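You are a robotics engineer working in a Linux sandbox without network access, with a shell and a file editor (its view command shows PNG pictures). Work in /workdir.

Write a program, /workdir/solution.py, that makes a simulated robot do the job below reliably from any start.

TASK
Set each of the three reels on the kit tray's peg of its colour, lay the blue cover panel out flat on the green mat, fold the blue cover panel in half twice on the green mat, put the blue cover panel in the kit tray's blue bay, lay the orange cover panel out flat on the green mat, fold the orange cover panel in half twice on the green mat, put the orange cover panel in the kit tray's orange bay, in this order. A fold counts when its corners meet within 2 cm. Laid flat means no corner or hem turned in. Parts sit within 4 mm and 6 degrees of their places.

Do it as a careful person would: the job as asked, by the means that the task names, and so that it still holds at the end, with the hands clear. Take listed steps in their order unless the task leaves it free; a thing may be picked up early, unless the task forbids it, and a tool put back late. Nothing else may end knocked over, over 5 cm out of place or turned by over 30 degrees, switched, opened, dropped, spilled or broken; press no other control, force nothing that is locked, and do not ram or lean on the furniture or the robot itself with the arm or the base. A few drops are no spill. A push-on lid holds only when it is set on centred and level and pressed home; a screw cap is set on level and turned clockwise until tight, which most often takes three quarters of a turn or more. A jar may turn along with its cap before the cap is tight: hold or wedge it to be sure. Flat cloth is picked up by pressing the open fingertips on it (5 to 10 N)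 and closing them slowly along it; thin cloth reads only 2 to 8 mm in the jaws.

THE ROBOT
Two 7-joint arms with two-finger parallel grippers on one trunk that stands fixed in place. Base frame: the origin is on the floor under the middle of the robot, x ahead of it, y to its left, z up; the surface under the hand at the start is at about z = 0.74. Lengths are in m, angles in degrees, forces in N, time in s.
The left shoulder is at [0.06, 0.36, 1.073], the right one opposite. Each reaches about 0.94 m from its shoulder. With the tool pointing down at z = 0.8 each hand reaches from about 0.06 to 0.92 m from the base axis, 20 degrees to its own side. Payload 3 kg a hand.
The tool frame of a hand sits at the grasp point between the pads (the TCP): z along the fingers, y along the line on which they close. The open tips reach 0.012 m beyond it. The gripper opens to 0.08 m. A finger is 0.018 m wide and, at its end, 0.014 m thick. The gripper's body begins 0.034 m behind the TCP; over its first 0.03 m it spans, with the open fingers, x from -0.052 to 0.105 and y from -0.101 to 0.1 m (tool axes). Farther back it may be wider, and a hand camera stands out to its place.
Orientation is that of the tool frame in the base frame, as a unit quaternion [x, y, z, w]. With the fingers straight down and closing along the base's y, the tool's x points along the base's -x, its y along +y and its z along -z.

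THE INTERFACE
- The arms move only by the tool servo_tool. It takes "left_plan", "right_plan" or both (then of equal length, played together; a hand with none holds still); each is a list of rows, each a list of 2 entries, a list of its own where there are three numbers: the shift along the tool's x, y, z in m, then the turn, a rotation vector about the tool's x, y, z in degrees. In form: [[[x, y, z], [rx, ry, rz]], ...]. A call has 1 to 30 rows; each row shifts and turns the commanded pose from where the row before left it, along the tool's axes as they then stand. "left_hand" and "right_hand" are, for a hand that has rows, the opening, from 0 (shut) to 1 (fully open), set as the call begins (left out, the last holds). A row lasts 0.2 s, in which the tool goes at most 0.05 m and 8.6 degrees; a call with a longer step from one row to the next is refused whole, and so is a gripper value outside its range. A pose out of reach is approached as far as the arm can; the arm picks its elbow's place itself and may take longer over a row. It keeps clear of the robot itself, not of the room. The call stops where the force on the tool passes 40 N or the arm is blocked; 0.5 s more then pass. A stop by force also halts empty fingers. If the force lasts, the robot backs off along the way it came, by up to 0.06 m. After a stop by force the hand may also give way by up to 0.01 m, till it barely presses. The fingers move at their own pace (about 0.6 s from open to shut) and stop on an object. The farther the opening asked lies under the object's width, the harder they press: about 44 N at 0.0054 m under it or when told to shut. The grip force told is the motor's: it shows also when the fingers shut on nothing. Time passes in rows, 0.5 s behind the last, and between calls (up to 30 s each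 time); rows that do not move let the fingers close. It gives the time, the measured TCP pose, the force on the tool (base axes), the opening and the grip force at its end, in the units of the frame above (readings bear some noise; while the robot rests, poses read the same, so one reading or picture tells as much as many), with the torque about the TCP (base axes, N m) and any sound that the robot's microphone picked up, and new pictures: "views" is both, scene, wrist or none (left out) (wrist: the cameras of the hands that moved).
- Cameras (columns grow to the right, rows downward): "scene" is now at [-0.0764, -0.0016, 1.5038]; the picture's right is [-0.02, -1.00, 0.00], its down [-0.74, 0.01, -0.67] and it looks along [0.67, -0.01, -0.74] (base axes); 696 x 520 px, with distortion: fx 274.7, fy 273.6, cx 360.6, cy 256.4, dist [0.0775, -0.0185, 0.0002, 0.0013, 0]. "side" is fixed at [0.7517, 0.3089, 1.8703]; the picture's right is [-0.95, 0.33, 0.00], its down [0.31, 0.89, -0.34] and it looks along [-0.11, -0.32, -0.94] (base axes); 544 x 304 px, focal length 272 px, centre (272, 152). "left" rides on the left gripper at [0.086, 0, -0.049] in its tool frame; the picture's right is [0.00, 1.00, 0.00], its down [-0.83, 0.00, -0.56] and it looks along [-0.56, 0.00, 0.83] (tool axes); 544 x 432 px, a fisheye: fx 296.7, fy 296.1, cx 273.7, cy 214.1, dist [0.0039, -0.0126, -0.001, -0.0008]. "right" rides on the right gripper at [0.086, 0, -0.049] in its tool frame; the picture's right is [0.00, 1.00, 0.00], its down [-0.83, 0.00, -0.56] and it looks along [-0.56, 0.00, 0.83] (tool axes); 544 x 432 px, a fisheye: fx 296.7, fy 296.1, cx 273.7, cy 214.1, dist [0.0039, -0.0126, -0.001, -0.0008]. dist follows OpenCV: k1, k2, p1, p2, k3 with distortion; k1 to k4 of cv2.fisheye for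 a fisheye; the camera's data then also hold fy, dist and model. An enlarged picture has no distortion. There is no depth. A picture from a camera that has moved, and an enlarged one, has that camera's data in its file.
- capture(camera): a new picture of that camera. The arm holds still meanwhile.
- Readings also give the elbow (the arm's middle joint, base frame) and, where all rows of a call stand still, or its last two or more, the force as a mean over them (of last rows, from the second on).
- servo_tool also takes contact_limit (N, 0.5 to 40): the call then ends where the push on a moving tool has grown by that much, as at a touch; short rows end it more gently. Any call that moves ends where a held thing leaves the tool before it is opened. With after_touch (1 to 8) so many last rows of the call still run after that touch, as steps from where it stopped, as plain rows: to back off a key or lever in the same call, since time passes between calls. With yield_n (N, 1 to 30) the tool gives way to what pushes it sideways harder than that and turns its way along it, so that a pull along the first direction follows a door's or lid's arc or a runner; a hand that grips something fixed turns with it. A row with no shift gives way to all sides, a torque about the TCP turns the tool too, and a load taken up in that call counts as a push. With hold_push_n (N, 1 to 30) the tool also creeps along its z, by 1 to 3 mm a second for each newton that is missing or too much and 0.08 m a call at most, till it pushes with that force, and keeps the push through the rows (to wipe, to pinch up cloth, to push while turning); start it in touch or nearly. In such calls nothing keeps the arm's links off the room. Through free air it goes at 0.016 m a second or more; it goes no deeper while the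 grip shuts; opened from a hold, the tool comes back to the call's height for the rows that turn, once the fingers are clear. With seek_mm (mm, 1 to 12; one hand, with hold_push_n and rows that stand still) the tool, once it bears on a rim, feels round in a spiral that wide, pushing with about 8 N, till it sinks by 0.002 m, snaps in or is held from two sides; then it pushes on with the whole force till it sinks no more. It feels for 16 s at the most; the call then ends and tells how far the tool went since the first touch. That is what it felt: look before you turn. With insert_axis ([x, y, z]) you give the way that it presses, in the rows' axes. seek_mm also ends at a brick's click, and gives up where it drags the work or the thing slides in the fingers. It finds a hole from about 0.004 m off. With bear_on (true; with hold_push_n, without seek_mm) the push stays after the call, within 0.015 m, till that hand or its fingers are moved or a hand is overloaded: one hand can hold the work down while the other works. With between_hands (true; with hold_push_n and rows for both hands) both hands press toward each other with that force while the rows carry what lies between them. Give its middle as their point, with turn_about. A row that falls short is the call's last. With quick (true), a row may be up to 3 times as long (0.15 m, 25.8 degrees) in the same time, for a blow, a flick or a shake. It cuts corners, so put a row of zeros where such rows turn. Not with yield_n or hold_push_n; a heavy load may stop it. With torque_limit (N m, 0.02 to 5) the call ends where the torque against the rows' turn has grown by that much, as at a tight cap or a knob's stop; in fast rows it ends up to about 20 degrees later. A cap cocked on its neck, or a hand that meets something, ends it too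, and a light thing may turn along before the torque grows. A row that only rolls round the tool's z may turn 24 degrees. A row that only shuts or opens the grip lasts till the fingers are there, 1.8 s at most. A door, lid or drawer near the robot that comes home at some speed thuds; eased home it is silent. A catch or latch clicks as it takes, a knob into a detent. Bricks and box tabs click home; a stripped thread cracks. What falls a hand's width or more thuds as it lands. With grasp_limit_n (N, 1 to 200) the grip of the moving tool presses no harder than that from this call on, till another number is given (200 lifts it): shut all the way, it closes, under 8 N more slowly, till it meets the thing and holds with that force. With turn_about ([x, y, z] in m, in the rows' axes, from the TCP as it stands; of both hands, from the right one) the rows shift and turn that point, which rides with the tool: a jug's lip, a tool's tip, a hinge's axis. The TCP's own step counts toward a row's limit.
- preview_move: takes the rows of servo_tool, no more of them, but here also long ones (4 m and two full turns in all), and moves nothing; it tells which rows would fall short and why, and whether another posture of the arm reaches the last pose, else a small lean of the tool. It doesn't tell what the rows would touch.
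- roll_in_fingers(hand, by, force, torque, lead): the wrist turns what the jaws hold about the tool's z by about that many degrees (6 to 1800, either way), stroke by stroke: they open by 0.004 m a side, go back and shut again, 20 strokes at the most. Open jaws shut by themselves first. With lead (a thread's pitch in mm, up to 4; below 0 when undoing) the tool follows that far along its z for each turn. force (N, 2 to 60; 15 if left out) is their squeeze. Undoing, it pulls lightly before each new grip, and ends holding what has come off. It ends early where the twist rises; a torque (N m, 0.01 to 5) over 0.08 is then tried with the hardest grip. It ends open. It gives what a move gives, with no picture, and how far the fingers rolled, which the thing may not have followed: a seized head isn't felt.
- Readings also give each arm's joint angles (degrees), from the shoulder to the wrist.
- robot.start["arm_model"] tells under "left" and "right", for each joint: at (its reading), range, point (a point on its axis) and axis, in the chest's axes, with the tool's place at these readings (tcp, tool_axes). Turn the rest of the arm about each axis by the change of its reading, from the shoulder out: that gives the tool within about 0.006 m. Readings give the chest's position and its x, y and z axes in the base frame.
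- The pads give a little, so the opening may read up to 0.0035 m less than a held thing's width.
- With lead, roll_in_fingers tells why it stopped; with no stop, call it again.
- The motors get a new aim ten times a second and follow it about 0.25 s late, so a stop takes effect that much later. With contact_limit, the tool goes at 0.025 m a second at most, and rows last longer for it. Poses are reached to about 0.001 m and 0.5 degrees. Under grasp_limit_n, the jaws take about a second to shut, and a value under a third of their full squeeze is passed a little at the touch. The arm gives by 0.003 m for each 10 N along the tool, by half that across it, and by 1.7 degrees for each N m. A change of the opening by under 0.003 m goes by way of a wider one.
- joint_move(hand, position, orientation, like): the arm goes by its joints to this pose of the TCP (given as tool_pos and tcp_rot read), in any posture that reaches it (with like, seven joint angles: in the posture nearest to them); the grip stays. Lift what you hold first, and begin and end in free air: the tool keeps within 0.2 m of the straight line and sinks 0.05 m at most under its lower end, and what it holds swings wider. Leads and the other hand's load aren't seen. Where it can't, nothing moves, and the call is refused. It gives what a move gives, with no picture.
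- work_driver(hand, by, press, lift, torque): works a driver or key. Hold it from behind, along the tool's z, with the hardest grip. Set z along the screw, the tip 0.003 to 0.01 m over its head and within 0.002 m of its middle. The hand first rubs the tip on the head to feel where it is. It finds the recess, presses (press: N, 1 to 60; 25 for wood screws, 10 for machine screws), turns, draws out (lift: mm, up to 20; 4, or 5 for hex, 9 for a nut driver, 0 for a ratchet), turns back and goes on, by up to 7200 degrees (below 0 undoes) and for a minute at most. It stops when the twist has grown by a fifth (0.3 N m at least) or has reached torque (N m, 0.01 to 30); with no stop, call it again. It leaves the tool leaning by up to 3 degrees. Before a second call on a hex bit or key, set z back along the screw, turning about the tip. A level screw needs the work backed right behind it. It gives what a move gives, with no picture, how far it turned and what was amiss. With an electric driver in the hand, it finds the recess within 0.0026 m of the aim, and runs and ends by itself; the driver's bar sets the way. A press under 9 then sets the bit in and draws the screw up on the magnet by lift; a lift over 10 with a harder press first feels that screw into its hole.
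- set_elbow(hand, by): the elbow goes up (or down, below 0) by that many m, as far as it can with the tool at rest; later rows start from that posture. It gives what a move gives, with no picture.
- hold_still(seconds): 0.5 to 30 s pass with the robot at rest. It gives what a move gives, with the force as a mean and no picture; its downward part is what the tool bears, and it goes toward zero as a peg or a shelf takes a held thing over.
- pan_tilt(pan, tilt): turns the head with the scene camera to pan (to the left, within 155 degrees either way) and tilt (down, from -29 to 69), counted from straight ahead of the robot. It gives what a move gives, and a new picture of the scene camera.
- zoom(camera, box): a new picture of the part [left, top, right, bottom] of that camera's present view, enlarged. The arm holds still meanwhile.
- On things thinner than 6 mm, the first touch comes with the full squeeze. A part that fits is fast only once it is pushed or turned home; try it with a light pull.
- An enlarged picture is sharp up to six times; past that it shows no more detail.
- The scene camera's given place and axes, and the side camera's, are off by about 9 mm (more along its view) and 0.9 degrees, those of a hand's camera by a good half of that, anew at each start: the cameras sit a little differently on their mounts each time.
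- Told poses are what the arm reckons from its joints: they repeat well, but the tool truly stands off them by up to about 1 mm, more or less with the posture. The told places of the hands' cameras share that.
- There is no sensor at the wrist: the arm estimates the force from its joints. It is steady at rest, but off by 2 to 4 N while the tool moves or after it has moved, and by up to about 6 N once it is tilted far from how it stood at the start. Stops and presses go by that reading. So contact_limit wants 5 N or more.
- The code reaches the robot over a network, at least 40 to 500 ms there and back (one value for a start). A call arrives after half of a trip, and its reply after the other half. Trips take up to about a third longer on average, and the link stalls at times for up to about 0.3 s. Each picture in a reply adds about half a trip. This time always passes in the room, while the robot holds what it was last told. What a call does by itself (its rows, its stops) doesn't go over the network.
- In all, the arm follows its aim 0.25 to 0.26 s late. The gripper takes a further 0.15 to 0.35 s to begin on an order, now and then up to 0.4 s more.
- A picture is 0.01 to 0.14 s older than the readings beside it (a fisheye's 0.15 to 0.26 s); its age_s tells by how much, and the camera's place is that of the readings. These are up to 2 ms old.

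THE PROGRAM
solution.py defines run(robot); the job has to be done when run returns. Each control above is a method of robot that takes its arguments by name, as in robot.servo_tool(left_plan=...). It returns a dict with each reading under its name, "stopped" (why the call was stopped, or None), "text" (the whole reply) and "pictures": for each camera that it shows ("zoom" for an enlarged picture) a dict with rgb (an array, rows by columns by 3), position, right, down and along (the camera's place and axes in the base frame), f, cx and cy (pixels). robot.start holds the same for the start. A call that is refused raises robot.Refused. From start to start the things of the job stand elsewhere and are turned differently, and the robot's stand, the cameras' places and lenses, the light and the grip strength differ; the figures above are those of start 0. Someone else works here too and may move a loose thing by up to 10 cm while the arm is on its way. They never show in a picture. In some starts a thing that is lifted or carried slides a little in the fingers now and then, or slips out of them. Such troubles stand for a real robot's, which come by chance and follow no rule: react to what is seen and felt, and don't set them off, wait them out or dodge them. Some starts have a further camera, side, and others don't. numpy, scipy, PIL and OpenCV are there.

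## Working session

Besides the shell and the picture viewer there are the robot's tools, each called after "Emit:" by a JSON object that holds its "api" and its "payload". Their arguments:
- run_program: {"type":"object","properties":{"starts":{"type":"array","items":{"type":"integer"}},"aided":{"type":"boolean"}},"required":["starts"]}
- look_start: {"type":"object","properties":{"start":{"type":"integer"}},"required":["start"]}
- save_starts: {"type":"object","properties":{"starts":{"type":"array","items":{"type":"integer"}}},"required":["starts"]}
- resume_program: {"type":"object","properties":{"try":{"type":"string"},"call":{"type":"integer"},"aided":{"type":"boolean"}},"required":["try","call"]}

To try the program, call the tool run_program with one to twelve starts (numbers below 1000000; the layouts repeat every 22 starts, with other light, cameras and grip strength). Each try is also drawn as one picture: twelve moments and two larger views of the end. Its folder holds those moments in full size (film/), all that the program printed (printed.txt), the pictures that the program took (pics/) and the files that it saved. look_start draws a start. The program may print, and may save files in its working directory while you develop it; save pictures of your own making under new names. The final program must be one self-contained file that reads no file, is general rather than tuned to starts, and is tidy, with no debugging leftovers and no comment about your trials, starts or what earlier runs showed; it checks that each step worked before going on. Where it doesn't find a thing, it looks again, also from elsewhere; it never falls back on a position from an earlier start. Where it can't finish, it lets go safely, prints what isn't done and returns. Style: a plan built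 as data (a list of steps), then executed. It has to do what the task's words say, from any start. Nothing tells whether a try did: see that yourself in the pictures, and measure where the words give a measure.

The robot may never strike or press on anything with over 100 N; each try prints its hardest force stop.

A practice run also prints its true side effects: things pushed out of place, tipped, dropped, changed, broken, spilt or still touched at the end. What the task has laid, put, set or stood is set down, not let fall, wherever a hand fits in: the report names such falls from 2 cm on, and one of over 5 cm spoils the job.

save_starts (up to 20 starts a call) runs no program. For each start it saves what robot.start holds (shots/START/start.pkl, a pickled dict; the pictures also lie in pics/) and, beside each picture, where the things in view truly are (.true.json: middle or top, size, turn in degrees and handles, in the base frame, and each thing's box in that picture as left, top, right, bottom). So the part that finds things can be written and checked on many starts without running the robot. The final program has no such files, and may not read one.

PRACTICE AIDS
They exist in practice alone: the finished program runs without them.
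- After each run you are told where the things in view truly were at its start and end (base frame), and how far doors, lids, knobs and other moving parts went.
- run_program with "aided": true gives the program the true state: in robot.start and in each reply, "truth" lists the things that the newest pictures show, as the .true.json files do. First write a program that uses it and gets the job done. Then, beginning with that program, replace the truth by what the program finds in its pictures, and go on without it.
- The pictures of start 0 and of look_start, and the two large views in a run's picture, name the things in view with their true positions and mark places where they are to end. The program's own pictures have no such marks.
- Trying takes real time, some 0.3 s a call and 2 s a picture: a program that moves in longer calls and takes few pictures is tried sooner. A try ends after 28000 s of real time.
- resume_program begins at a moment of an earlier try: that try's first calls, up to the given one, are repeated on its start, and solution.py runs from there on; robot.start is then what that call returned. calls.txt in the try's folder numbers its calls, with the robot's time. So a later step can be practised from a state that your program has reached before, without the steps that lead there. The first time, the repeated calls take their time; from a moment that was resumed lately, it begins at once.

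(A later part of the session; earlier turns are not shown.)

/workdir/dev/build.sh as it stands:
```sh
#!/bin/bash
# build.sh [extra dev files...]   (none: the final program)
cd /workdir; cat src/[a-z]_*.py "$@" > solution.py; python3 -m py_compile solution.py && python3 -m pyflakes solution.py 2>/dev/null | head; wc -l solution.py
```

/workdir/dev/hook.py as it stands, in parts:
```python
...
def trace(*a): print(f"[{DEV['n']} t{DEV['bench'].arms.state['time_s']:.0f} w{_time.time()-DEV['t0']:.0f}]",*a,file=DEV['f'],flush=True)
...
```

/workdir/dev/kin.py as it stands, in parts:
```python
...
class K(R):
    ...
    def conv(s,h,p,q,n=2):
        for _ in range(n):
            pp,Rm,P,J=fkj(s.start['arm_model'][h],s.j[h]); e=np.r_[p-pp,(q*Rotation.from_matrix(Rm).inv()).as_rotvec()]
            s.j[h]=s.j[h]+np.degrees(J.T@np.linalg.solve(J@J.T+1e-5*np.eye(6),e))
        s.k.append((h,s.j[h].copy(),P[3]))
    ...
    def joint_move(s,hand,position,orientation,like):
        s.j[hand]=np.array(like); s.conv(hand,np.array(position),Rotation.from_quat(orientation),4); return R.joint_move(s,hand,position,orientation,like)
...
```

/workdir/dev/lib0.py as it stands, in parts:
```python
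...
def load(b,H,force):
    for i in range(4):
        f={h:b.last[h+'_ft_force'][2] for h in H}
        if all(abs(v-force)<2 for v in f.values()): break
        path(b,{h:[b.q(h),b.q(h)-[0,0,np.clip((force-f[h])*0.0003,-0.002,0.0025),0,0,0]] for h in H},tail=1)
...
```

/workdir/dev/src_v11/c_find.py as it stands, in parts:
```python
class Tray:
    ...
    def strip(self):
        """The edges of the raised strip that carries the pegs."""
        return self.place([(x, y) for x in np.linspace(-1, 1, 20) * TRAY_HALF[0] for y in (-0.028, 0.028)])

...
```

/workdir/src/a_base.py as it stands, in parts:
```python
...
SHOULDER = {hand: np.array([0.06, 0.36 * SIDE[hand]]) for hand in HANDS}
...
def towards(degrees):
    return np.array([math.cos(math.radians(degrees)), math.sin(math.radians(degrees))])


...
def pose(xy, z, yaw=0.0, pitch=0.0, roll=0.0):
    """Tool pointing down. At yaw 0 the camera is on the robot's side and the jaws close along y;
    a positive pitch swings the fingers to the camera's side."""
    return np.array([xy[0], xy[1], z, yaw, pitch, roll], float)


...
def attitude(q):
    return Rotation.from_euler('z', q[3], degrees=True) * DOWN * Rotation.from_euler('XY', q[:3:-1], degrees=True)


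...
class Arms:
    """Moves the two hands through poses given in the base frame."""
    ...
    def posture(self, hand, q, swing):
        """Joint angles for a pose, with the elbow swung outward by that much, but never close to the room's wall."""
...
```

```bash
cd /workdir; awk '/set reel 1/{p=1} p' runs/084_start6/trace.txt | head -60 | cut -c1-200; cat runs/084_start6/printed.txt | cut -c1-200 | head -20; cat dev/kin.py | head -60
```

```text
[37 t60 w88] == set reel 1 of 3 on its peg True elbow-wall 0.26 elbowz 1.28
[38 t61 w89] jm r [2, -17, -1, 122, 0, 74, -69] [0.048, -0.3609, 1.399] err 0,0,-0
[40 t64 w94] jm r [24, 32, 2, 101, -1, 47, -59] [0.2771, -0.2622, 1.297] err -0,-0,0
[44 t70 w101] take blue r:218,-46,39 y86 r0.66 F2 w34.6
[45 t72 w104] STOP mount_reel row 10 (right hand): the held thing left the tool; the commanded pose r:193,-178,157 y85 r0.59 F1 w0.0
[45 t72 w104] MOVE a move was stopped in row 10 (right hand): the held thing left the tool; the commanded pose is now the measured one r:193,-178,157 y85 r0.59 F1 w0.0 time_s: 72.0 left_tool_pos: [0.4
[45 t72 w104] mount_reel TROUBLE a move was stopped in row 10 (right hand): the held thing left the tool; the commanded pose is now the measured one r:193,-178,157 y85 r0.59 F1 w0.0
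[47 t75 w107] jm r [1, -16, 0, 122, 0, 75, -69] [0.0499, -0.3612, 1.3991] err 0,0,0
[50 t81 w113] jm r [28, 26, -1, 125, 0, 4, -180] [0.25, -0.2612, 1.32] err 0,0,0
[56 t98 w139] SHORT stand_reel as far as the arm can: row 2 (row 2: joint 6 at its end (1 is at the shoulder); short by 0.023 m and 0.0 degrees) right joints allow a turn about the tool's z of: [320.0
[56 t98 w139] MOVE the right hand fell short of [ 6.79000e-01 -7.40000e-02  7.94000e-01  2.04805e+02  5.40000e+01
  0.00000e+00] r:241,-41,132 y205 r0.68 F2 w34.2 time_s: 98.4 left_tool_pos: [0.4802, 0.5502, 1.1503] left_tcp_rot: [0.382, 0.924, -0.002, 0.0] left_ft_force: [1.0, 0.1, 1.2] left_moment: [-0.26, 0.1,
[61 t111 w157] jm r [1, -16, 0, 122, 0, 74, -69] [0.0501, -0.36, 1.3989] err -0,1,-0
[64 t116 w164] jm r [27, 26, 0, 125, -1, 4, -179] [0.2508, -0.2621, 1.319] err -0,-1,0
[70 t134 w190] SHORT stand_reel as far as the arm can: row 2 (row 2: joint 6 at its end (1 is at the shoulder); short by 0.023 m and 0.0 degrees) right joints allow a turn about the tool's z of: [320.
[70 t134 w190] MOVE the right hand fell short of [ 6.79000e-01 -7.40000e-02  7.94000e-01  2.04805e+02  5.40000e+01
  0.00000e+00] r:242,-40,133 y204 r0.68 F4 w34.2 time_s: 134.1 left_tool_pos: [0.4803, 0.5501, 1.1503] left_tcp_rot: [0.382, 0.924, -0.002, 0.0] left_ft_force: [1.0, -1.2, 1.1] left_moment: [-0.13, 0.
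[74 t143 w205] == set reel 2 of 3 on its peg False elbow-wall 0.29 elbowz 1.17
[75 t146 w207] jm r [1, -16, 0, 122, 0, 74, -69] [0.049, -0.36, 1.3991] err -0,-0,0
[78 t152 w214] jm r [27, 26, 0, 125, -1, 3, -179] [0.2509, -0.2629, 1.32] err 0,-0,0
[84 t169 w240] SHORT stand_reel as far as the arm can: row 2 (row 2: joint 6 at its end (1 is at the shoulder); short by 0.024 m and 0.0 degrees) right joints allow a turn about the tool's z of: [320.
[84 t169 w240] MOVE the right hand fell short of [ 6.79000e-01 -7.40000e-02  7.94000e-01  2.04805e+02  5.40000e+01
  0.00000e+00] r:240,-40,134 y205 r0.68 F4 w34.2 time_s: 168.9 left_tool_pos: [0.4802, 0.5501, 1.1503] left_tcp_rot: [0.382, 0.924, -0.002, 0.0] left_ft_force: [0.2, 2.1, 0.6] left_moment: [-0.4, -0.0
[86 t176 w253] STOP recover row 1 (right hand): the force on the tool changed by as much as was a r:230,-21,24 y60 r0.68 F1 w34.2
[89 t181 w258] jm r [1, -17, -1, 122, 0, 74, -69] [0.049, -0.3611, 1.399] err 1,1,-0
[92 t186 w264] jm r [25, 27, 2, 125, -6, 4, -176] [0.2539, -0.267, 1.319] err -0,0,0
[98 t203 w289] SHORT stand_reel as far as the arm can: row 2 (row 2: joint 6 at its end (1 is at the shoulder); short by 0.024 m and 0.0 degrees) right joints allow a turn about the tool's z of: [320.
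[98 t203 w289] MOVE the right hand fell short of [ 6.79000e-01 -7.40000e-02  7.94000e-01  2.04805e+02  5.40000e+01
  0.00000e+00] r:240,-39,134 y205 r0.68 F3 w34.1 time_s: 203.1 left_tool_pos: [0.4803, 0.5502, 1.1503] left_tcp_rot: [0.382, 0.924, -0.002, 0.0] left_ft_force: [-0.1, -0.7, 1.4] left_moment: [-0.29, 0
[100 t210 w300] STOP recover row 1 (right hand): the force on the tool changed by as much as was a r:231,-16,30 y60 r0.68 F2 w34.1
[103 t215 w305] jm r [1, -17, 0, 122, 0, 74, -69] [0.049, -0.3612, 1.399] err 0,0,-0
[106 t220 w311] jm r [26, 27, 2, 124, -6, 4, -175] [0.2542, -0.2651, 1.3178] err 0,-0,0
[116 t247 w351] jm r [-2, -16, 2, 122, 1, 75, -70] [0.0501, -0.357, 1.3991] err 0,-0,-0
[118 t250 w355] jm r [23, 34, 2, 98, -1, 48, -59] [0.283, -0.261, 1.29] err 0,-0,0
[122 t255 w360] take blue r:230,-44,39 y85 r0.67 F2 w34.7
[130 t266 w378] mounted blue
[130 t266 w378] == set reel 3 of 3 on its peg True elbow-wall 0.22 elbowz 1.17
[131 t268 w379] jm r [1, -17, 0, 122, 0, 74, -69] [0.0489, -0.36, 1.3992] err 1,-0,0
[132 t268 w381] see orange @188,326 yaw -10.1 size 295,346 area 0.985 diag 431,444 | F open 1.0 304,130,-2 354,467,-2 76,516,-1 27,179,0 top2
[133 t271 w383] jm l [7, 33, 1, 104, -1, 42, -2] [0.3, 0.3281, 1.2919] err 0,0,0
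[136 t275 w389] press l:266,302,12 y-10 r0.65 F6 w80.0 j6 [34]
[137 t278 w398] slid l:380,276,12 y-10 r0.77 F8 w80.0
[139 t282 w402] jm l [-19, -20, -1, 128, 0, 72, -65] [0.03, 0.352, 1.3981] err 0,0,-0
[139 t282 w402] slide True to 302,298 0
[140 t282 w404] see orange @303,299 yaw -10.0 size 296,346 area 0.986 diag 431,443 | F open 1.0 418,103,-2 467,441,-2 189,488,-1 141,151,0 top3
[141 t282 w405] see blue @-86,348 yaw 8.8 size 308,353 area 0.961 diag 436,399 | F open 1.0 -219,492,-54 -193,157,-4 85,197,-2 26,533,-1 top2
[141 t282 w405] == prep True elbow-wall 0.29 elbowz 1.40
[142 t282 w407] see orange @302,299 yaw -10.0 size 296,346 area 0.986 diag 430,443 | F open 1.0 418,103,-2 467,441,-2 189,488,-1 141,151,0 top3
[143 t282 w408] see blue @-86,348 yaw 8.8 size 308,353 area 0.961 diag 436,399 | F open 1.0 -219,492,-54 -193,157,-4 85,197,-2 26,533,-1 top2
[145 t286 w412] jm r [52, 39, -1, 95, 0, 47, -47] [0.2202, -0.153, 1.268] err 1,-0,-0
[148 t290 w420] press r:44,214,11 y99 r0.69 F6 w38.6 j6 [38]
[150 t294 w433] pinch r:42,214,11 y99 r0.69 F6 w2.0
[151 t298 w445] STOP lift_corner row 9 (right hand): the force on the tool passed its limit at 55 N (t r:56,176,20 y99 r0.66 F2 w1.8
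[151 t298 w445] MOVE a move was stopped in row 9 (right hand): the force on the tool passed its limit at 55 N (the readings are from after the stop); the commanded pose is now the measured one r:56,17
[151 t298 w445] lift_corner TROUBLE a move was stopped in row 9 (right hand): the force on the tool passed its limit at 55 N (the readings are from after the stop); the commanded pose is now the measu
[156 t305 w462] jm r [1, -17, -1, 122, 0, 74, -69] [0.0491, -0.3612, 1.399] err 0,0,-0
[157 t305 w463] see orange @302,300 yaw -10.0 size 296,346 area 0.986 diag 431,443 | F open 1.0 418,103,-2 467,441,-2 189,488,-1 141,151,0 top3
[158 t305 w464] see blue @-48,324 yaw 5.6 size 305,334 area 0.909 diag 428,389 | F open 0.94 -190,496,-2 -184,156,-2 79,181,2 92,485,-1 top33
[158 t305 w465] slide False to -12,-6 -6
[159 t310 w468] jm l [-114, 56, 90, 160, -76, 58, -43] [0.026, 0.6329, 1.25] err 1,-0,-0
set reel 1 of 3 on its peg: a move was stopped in row 8 (right hand): the held thing left the tool; the commanded pose is now the measured one
set reel 2 of 3 on its peg: a move was stopped in row 10 (right hand): the held thing left the tool; the commanded pose is now the measured one
set reel 2 of 3 on its peg: the right hand fell short of [ 6.79000e-01 -7.40000e-02  7.94000e-01  2.04805e+02  5.40000e+01
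  0.00000e+00]
set reel 2 of 3 on its peg: the right hand fell short of [ 6.79000e-01 -7.40000e-02  7.94000e-01  2.04805e+02  5.40000e+01
  0.00000e+00]
set reel 3 of 3 on its peg: the right hand fell short of [ 6.79000e-01 -7.40000e-02  7.94000e-01  2.04805e+02  5.40000e+01
  0.00000e+00]
set reel 3 of 3 on its peg: the right hand fell short of [ 6.79000e-01 -7.40000e-02  7.94000e-01  2.04805e+02  5.40000e+01
  0.00000e+00]
blue: a move was stopped in row 9 (right hand): the force on the tool passed its limit at 55 N (the readings are from after the stop); the commanded pose is now the measured one
blue: the blue panel does not come onto the mat
# kinematic dry run of fold_again and stow with the pseudo-inverse servo
import sys; sys.path.insert(0,'dev')
src=open('dev/mock.py').read().split('CNT=[0]')[0]; exec(src)
def fkj(model,j):
    turns=Rotation.from_rotvec(np.radians(j-model['at'])[:,None]*model['axis']).as_matrix(); axes,shift,P,A=np.eye(3),np.zeros(3),[],[]
    for t,p,a in zip(turns,model['point'],model['axis']):
        P.append(axes@p+shift); A.append(axes@a); axes=axes@t; shift=P[-1]-axes@p
    c=np.array([0,0,1.0727]); p=axes@model['tcp']+shift+c; P=np.array(P)+c; A=np.array(A)
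    return p,axes@np.transpose(model['tool_axes']),P,np.vstack([np.cross(A,p-P).T,A.T])
class K(R):
    def __init__(s,st): R.__init__(s,st); s.j={h:np.array(st[h+'_joint angles'],float) for h in HANDS}; s.k=[]
    def conv(s,h,p,q,n=2):
        for _ in range(n):
            pp,Rm,P,J=fkj(s.start['arm_model'][h],s.j[h]); e=np.r_[p-pp,(q*Rotation.from_matrix(Rm).inv()).as_rotvec()]
            s.j[h]=s.j[h]+np.degrees(J.T@np.linalg.solve(J@J.T+1e-5*np.eye(6),e))
        s.k.append((h,s.j[h].copy(),P[3]))
    def servo_tool(s,**k):
        for h in HANDS:
            p=np.array(s.s[h+'_tool_pos']); q=Rotation.from_quat(s.s[h+'_tcp_rot'])
            for d,r in k.get(h+'_plan',[]):
                for f in (.5,1): s.conv(h,p+f*q.apply(d),q*Rotation.from_rotvec(f*np.array(r),degrees=True))
                p=p+q.apply(d); q=q*Rotation.from_rotvec(r,degrees=True)
        return R.servo_tool(s,**k)
    def joint_move(s,hand,position,orientation,like):
        s.j[hand]=np.array(like); s.conv(hand,np.array(position),Rotation.from_quat(orientation),4); return R.joint_move(s,hand,position,orientation,like)
    def set_elbow(s,hand,by):
        m=s.start['arm_model'][hand]; p0,R0,P,J=fkj(m,s.j[hand]); z=P[3,2]+by
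        for _ in range(100):
            p,Rm,P,J=fkj(m,s.j[hand]); n=np.linalg.svd(J)[2][-1]; up=fkj(m,s.j[hand]+n)[2][3,2]-P[3,2]
            if P[3,2]>=z or abs(up)<0.0003: break
            s.j[hand]=s.j[hand]+2*n*np.sign(up); s.conv(hand,p0,Rotation.from_matrix(R0))
        return dict(s.s,stopped=None)
    def tell(s,my):
        o=''
        for h in HANDS:
            L=[k for k in s.k if k[0]==h]
            if L: J=np.array([k[1] for k in L]); E=np.array([k[2] for k in L]); o+=f" {h[0]}: j4<{J[:,3].max():.0f} j6>{J[:,5].min():.0f} j5 {J[:,4].min():.0f}..{J[:,4].max():.0f} j3<{np.abs(J[:,2]).max():.0f}"+(f" wall {E[:,1].min()-my+.615:.3f}" if h=='right' else '')
        s.k=[]; return o
def trial(m,handy=None,stack=None):
    global see_from_above,see_tip
    r=K(pickle.load(open('shots/2/start.pkl','rb'))); b=Bench(r); m=np.array(m); b.eyes.calibrate=lambda rise: m; b.find_mat()
    if handy is not None: b.handy=handy
    if stack is not None: b.stack_at[1]=stack
    b.tray=Tray(m+(.1,-.37),90); b.arms.park(); r.k=[]; out=[]
    b.cloth=rect(np.array([b.table[0,0]-.012+.14,b.handy]),(.28,.172))
    see_from_above=lambda b,c,xy,hint: out.append('\n    rest'+r.tell(m[1])) or rect(b.stack_at+turned((.0725,.086),SKEW),(.145,.172),hint); see_tip=lambda b,c,aim: aim
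    re=b.arms.raise_elbow; b.arms.raise_elbow=lambda h,by: (out.append('\n    take'+r.tell(m[1])),re(h,by))
    fold_again(b,'blue')
    if len(sys.argv)>1: b.arms.park(); r.k=[]; stow(b,'blue')
    print(m,f'handy {b.handy:.3f} stack {b.stack_at[1]:.3f}',*out)
if __name__=='__main__':
    for m in ((.44,.065),(.44,-.035),(.44,-.135),(.49,.015),(.49,-.085),(.54,-.035),(.59,.015)): trial(m)
    for hy in (.015,0,-.02): trial((.44,.065),hy,.11)
```

```bash
cd /workdir; cp -r src dev/src_v12; cp dev/src_v11/*.py src/; dev/build.sh; cat > /tmp/j6.py <<'E'
import sys; sys.argv=['x']; exec(open('dev/kin.py').read().split("def trial")[0])
r=K(pickle.load(open('shots/2/start.pkl','rb'))); a=Arms(r)
for rr in (.68,.72,.75,.78,.81,.84):
  for hd in (0,25):
    to=SHOULDER['right']+rr*towards(hd); q=pose(to,0.88,hd+180,0)
    r.joint_move('right',q[:3],attitude(q).as_quat(),a.posture('right',pose(SHOULDER['right']+.7*towards(hd),.88,hd+180,0),0))
    out=[]
    for qq in list(np.linspace(q,pose(to,.88,hd+180,54),10))+list(np.linspace(pose(to,.88,hd+180,54),pose(to,.766,hd+180,54),6)):
        r.conv('right',qq[:3],attitude(qq),6); out.append(r.j['right'][5])
    print(rr,hd,np.round(r.j['right']),round(out[0]),round(out[9]))
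print(r.start['arm_model']['right']['range'])
E
python3 /tmp/j6.py
```

```text
1358 solution.py
0.68 0 [   0.   56.    0.  113.    0.  -43. -180.] 48 -36
0.68 25 [  25.   56.   -0.  113.    0.  -43. -180.] 48 -36
0.72 0 [   0.   59.    0.  104.    0.  -38. -180.] 53 -31
0.72 25 [  25.   59.   -0.  104.    0.  -38. -180.] 53 -31
0.75 0 [   0.   62.    0.   97.    0.  -33. -180.] 58 -27
0.75 25 [  25.   62.   -0.   97.    0.  -33. -180.] 58 -27
0.78 0 [   0.   66.   -0.   89.    0.  -29. -180.] 65 -23
0.78 25 [  25.   66.   -0.   89.    0.  -29. -180.] 65 -23
0.81 0 [   0.  128.    0.  -26.   -0.   24. -180.] 82 39
0.81 25 [  25.  128.    0.  -26.   -0.   24. -180.] 82 39
0.84 0 [   0.  121.    0.  -15.   -0.   21. -180.] 76 36
0.84 25 [  25.   75.   -0.   69.   -0.  -18. -180.] 60 -14
[[-164.0, 164.0], [-99.0, 99.0], [-164.0, 164.0], [6.0, 174.0], [-164.0, 164.0], [-33.0, 179.0], [-209.0, 119.0]]
```

```bash
cd /workdir; python3 - <<'E'
import glob,re,numpy as np
for f in sorted(glob.glob('runs/08[0-4]_start*/trace.txt')):
    L=open(f).read().split('\n')
    for i,l in enumerate(L):
        if re.search(r'== (lay the|blue|orange).* True',l) and ' see ' in L[i-1]:
            m=re.search(r'see (\w+) .* area ([\d.]+) diag (\d+),(\d+) \| F open ([\d.]+) (.*) top(\d+)',L[i-1])
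            if not m: continue
            C=np.array([[int(v) for v in c.split(',')] for c in m[6].split()])[:,:2]
            s=np.linalg.norm(C-np.roll(C,1,0),axis=1).round().astype(int)
            print(f[5:16].strip('/t'),m[1][0],m[2],m[3],m[4],int(m[3])+int(m[4]),sorted(s.tolist()),m[7])
E
```

```text
080_start11 b 1.010 439 451 890 [281, 281, 341, 342] 2
080_start12 b 0.999 436 448 884 [278, 282, 338, 339] 3
080_start13 b 1.009 439 450 889 [281, 281, 341, 342] 2
080_start14 b 1.000 437 444 881 [280, 281, 335, 340] 3
080_start17 b 1.005 438 450 888 [280, 281, 340, 341] 3
080_start18 b 1.009 439 451 890 [280, 282, 341, 342] 2
080_start20 b 0.997 436 446 882 [280, 281, 336, 340] 5
080_start4 b 1.004 438 450 888 [281, 281, 341, 342] 3
080_start5 b 1.003 438 450 888 [281, 281, 340, 341] 4
080_start7 b 1.005 438 450 888 [280, 281, 341, 341] 2
080_start8 b 1.004 438 450 888 [280, 281, 341, 342] 3
081_start1 b 1.007 436 451 887 [281, 281, 341, 342] 3
081_start10 b 0.999 436 449 885 [280, 282, 339, 341] 2
081_start12 b 1.009 439 451 890 [280, 281, 341, 342] 2
081_start13 b 1.006 438 451 889 [280, 281, 342, 342] 3
081_start14 b 1.006 439 449 888 [281, 282, 339, 341] 2
081_start17 b 1.007 438 450 888 [281, 282, 341, 341] 2
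081_start2 b 0.997 435 447 882 [277, 282, 339, 341] 3
081_start20 b 1.006 439 449 888 [280, 281, 341, 342] 2
081_start4 b 1.005 438 451 889 [281, 282, 340, 342] 2
081_start5 b 1.004 438 449 887 [280, 281, 341, 342] 3
081_start7 b 1.006 438 450 888 [281, 281, 341, 342] 2
081_start8 b 1.004 438 451 889 [280, 281, 341, 342] 2
083_start0 b 1.008 439 450 889 [280, 282, 342, 342] 2
083_start0 o 0.993 433 446 879 [278, 282, 338, 341] 2
083_start1 b 1.008 438 450 888 [280, 281, 341, 342] 2
083_start1 o 1.000 435 448 883 [281, 282, 341, 342] 2
083_start11 b 1.006 438 451 889 [279, 282, 341, 342] 2
083_start11 o 0.997 436 448 884 [280, 280, 340, 341] 3
083_start15 b 0.995 436 447 883 [279, 280, 339, 339] 10
083_start15 o 0.999 436 449 885 [281, 281, 340, 341] 3
083_start16 b 0.995 436 449 885 [276, 281, 341, 341] 7
083_start16 o 1.002 436 449 885 [281, 282, 341, 342] 2
083_start18 b 1.008 439 451 890 [281, 282, 341, 342] 2
083_start19 b 0.977 434 439 873 [265, 282, 336, 339] 4
083_start19 o 0.997 435 448 883 [278, 281, 341, 342] 12
083_start2 b 1.006 437 450 887 [280, 280, 341, 342] 3
083_start2 o 1.002 436 449 885 [281, 282, 341, 342] 2
083_start3 b 1.006 438 451 889 [281, 281, 341, 342] 3
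083_start3 o 1.002 436 449 885 [281, 282, 340, 342] 3
083_start4 b 1.004 437 450 887 [281, 282, 341, 341] 3
083_start4 o 0.989 426 448 874 [266, 280, 324, 342] 13
083_start9 b 1.006 439 450 889 [281, 282, 341, 341] 2
083_start9 o 0.994 426 446 872 [265, 282, 326, 341] 7
084_start11 b 0.996 437 441 878 [266, 280, 331, 341] 10
084_start11 o 0.952 386 446 832 [230, 282, 295, 341] 17
084_start12 o 0.890 390 444 834 [206, 282, 326, 342] 22
084_start14 o 0.933 385 443 828 [227, 283, 313, 342] 21
084_start16 b 0.994 436 439 875 [268, 281, 325, 341] 11
084_start16 o 0.958 387 447 834 [232, 282, 294, 342] 17
084_start17 b 0.999 437 443 880 [274, 280, 337, 341] 4
084_start17 o 0.972 411 446 857 [260, 283, 319, 342] 12
084_start18 b 0.994 425 444 869 [258, 280, 323, 327] 15
084_start18 o 0.956 385 447 832 [231, 281, 294, 342] 16
084_start20 b 0.996 436 443 879 [271, 280, 337, 342] 4
084_start20 o 0.929 384 442 826 [234, 282, 307, 341] 21
084_start4 o 0.959 390 446 836 [230, 282, 295, 342] 16
084_start5 b 0.984 431 437 868 [265, 281, 332, 338] 8
084_start5 o 0.957 381 446 827 [234, 282, 286, 341] 15
084_start6 o 0.916 381 434 815 [212, 282, 310, 327] 22
084_start7 b 0.993 436 445 881 [279, 282, 337, 338] 4
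084_start7 o 0.950 406 444 850 [239, 282, 334, 342] 12
```

```bash
cd /workdir; for s in $(seq 0 21); do f=$(ls runs/08[0-4]_start$s/trace.txt 2>/dev/null| tail -1); [ -n "$f" ] && echo "$s $(grep -m1 'see blue' $f | sed -E 's/^\[[^]]*\] see blue//; s/size.*F open//' | cut -c1-120) || $(grep 'see orange' $f | sed -n 2p | sed -E 's/.*F open//' | awk '{print $2,$5}')"; done;  awk '/make room for the blue/{p=1} /lay the blue panel/{p=0} p' runs/083_start19/trace.txt | grep -vE ' jm |slid ' | sed -E 's/^\[([0-9]+) t[0-9]+ w[0-9]+\]/\1/' | cut -c1-170
```

```text
0  @-80,318 yaw -4.4  1.0 -207,503,-5 -214,163,-31 51,136,0 73,477,-1 top1 || 404,146,-2 123,138,0
1  @-86,335 yaw 1.0  1.0 -215,500,-37 -209,160,-24 62,164,0 47,505,-1 top1 || 414,132,-2 132,128,0
2  || 
3  @-87,312 yaw -0.2  1.0 -213,486,-28 -209,145,-28 58,139,0 55,481,-1 top2 || 397,140,-2 116,115,0
4  @-92,322 yaw 4.1  0.99 -221,483,-46 -207,144,-21 65,159,0 35,499,0 top2 || 415,167,-2 140,227,-2
5  @-75,354 yaw 2.0  1.0 -220,517,-19 -205,177,-5 76,185,2 56,526,-1 top2 || 414,169,-2 139,226,-2
6  @-86,348 yaw 8.8  1.0 -219,492,-54 -193,157,-4 85,197,-2 26,533,-1 top2 || 418,103,-2 141,151,0
7  @-86,342 yaw 3.6  1.0 -216,502,-40 -208,162,-10 72,178,1 42,518,-1 top1 || 416,121,-2 136,154,0
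8  @-71,334 yaw -3.2  1.0 -201,516,-3 -211,175,-14 67,156,0 80,497,-1 top1 || 390,95,-2 113,146,0
9  @-74,358 yaw -5.3  1.0 -199,546,-2 -214,207,-32 49,172,2 80,512,-1 top2 || 407,167,-2 136,228,-2
10  @-92,309 yaw 1.8  0.99 -213,474,-42 -207,134,-24 64,143,0 43,483,-1 top1 || 413,121,-2 135,157,0
11  @-73,358 yaw -2.2  1.0 -207,532,-5 -210,191,-11 69,179,1 73,521,-1 top2 || 426,136,-1 148,99,0
12  @-62,350 yaw -2.0  1.0 -199,526,-2 -202,184,-4 79,174,1 82,515,-1 top1 || 388,180,-2 109,223,-2
13  @-88,358 yaw -0.4  1.0 -212,533,-32 -208,193,-37 51,183,2 52,525,-1 top2 || 415,122,-2 136,148,0
14  @-77,352 yaw -1.6  1.0 -212,530,-9 -212,189,-17 65,178,2 68,519,-1 top2 || 418,124,-2 138,153,0
15  @-82,356 yaw 9.9  1.0 -222,497,-54 -185,163,-2 93,212,-2 24,546,-1 top2 || 406,134,-2 124,143,0
16  @-77,371 yaw 1.8  1.0 -218,537,-20 -206,196,-6 75,202,-2 58,543,-1 top1 || 419,122,-2 139,152,0
17  @-92,346 yaw 5.8  0.99 -219,503,-51 -207,164,-11 71,189,1 31,528,-1 top2 || 419,181,-2 140,224,-2
18  @-96,320 yaw 2.6  0.98 -218,484,-49 -209,144,-29 57,154,0 34,495,-1 top2 || 320,164,-2 41,205,0
19  @-75,351 yaw 5.2  1.0 -220,504,-32 -192,167,-4 88,193,1 46,532,-1 top1 || 394,216,-2 112,209,-2
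20  @-88,308 yaw -0.8  0.99 -212,486,-31 -203,147,-43 48,133,0 53,474,-1 top1 || 421,127,-2 139,149,0
80 == make room for the blue panel True elbow-wall 0.30 elbowz 1.24
81 see orange @167,385 yaw 6.4 size 295,346 area 0.987 diag 431,446 | F open 1.0 331,231,-2 282,569,-2 2,536,0 51,199,1 top2
85 press l:228,382,14 y-174 r0.71 F5 w80.0 j6 [10]
88 slide True to 291,384 -12
89 see orange @243,384 yaw 1.4 size 296,346 area 0.991 diag 433,445 | F open 1.0 394,216,-2 375,557,-2 93,549,-1 112,209,-2 top0
93 press l:304,385,14 y-178 r0.78 F4 w80.0 j6 [21]
96 slide True to 293,385 -7
97 see orange @283,384 yaw -4.3 size 297,347 area 0.991 diag 432,446 | F open 1.0 416,203,-2 430,544,-2 149,563,-1 134,224,-2 top0
98 see blue @-75,351 yaw 5.2 size 297,349 area 1.005 diag 435,439 | F open 1.0 -220,504,-32 -192,167,-4 88,193,1 46,532,-1 top1
102 press l:41,301,11 y5 r0.53 F6 w80.0 j6 [43]
105 slide True to -20,315 -5
106 see blue @-21,315 yaw 0.4 size 296,339 area 0.973 diag 435,441 | F open 1.0 -166,483,-2 -156,145,0 116,146,0 116,485,-1 top1
111 press r:-20,166,13 y91 r0.67 F6 w80.0 j6 [36]
114 slide True to -12,-6 -0
115 see blue @-27,3 yaw 5.7 size 298,346 area 0.986 diag 436,442 | F open 1.0 -190,158,-2 -145,-178,0 122,-152,0 91,186,2 top4
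119 press l:59,-49,14 y-84 r0.70 F5 w80.0 j6 [40]
122 slide True to -12,-6 -6
123 see blue @-13,-6 yaw 2.4 size 298,342 area 0.981 diag 434,438 | F open 1.0 -168,161,0 -146,-177,0 119,-168,0 114,168,1 top4
124 see blue @-19,-6 yaw 1.9 size 297,341 area 0.977 diag 434,439 | F open 1.0 -168,161,0 -146,-177,0 119,-168,0 114,168,1 top4
```

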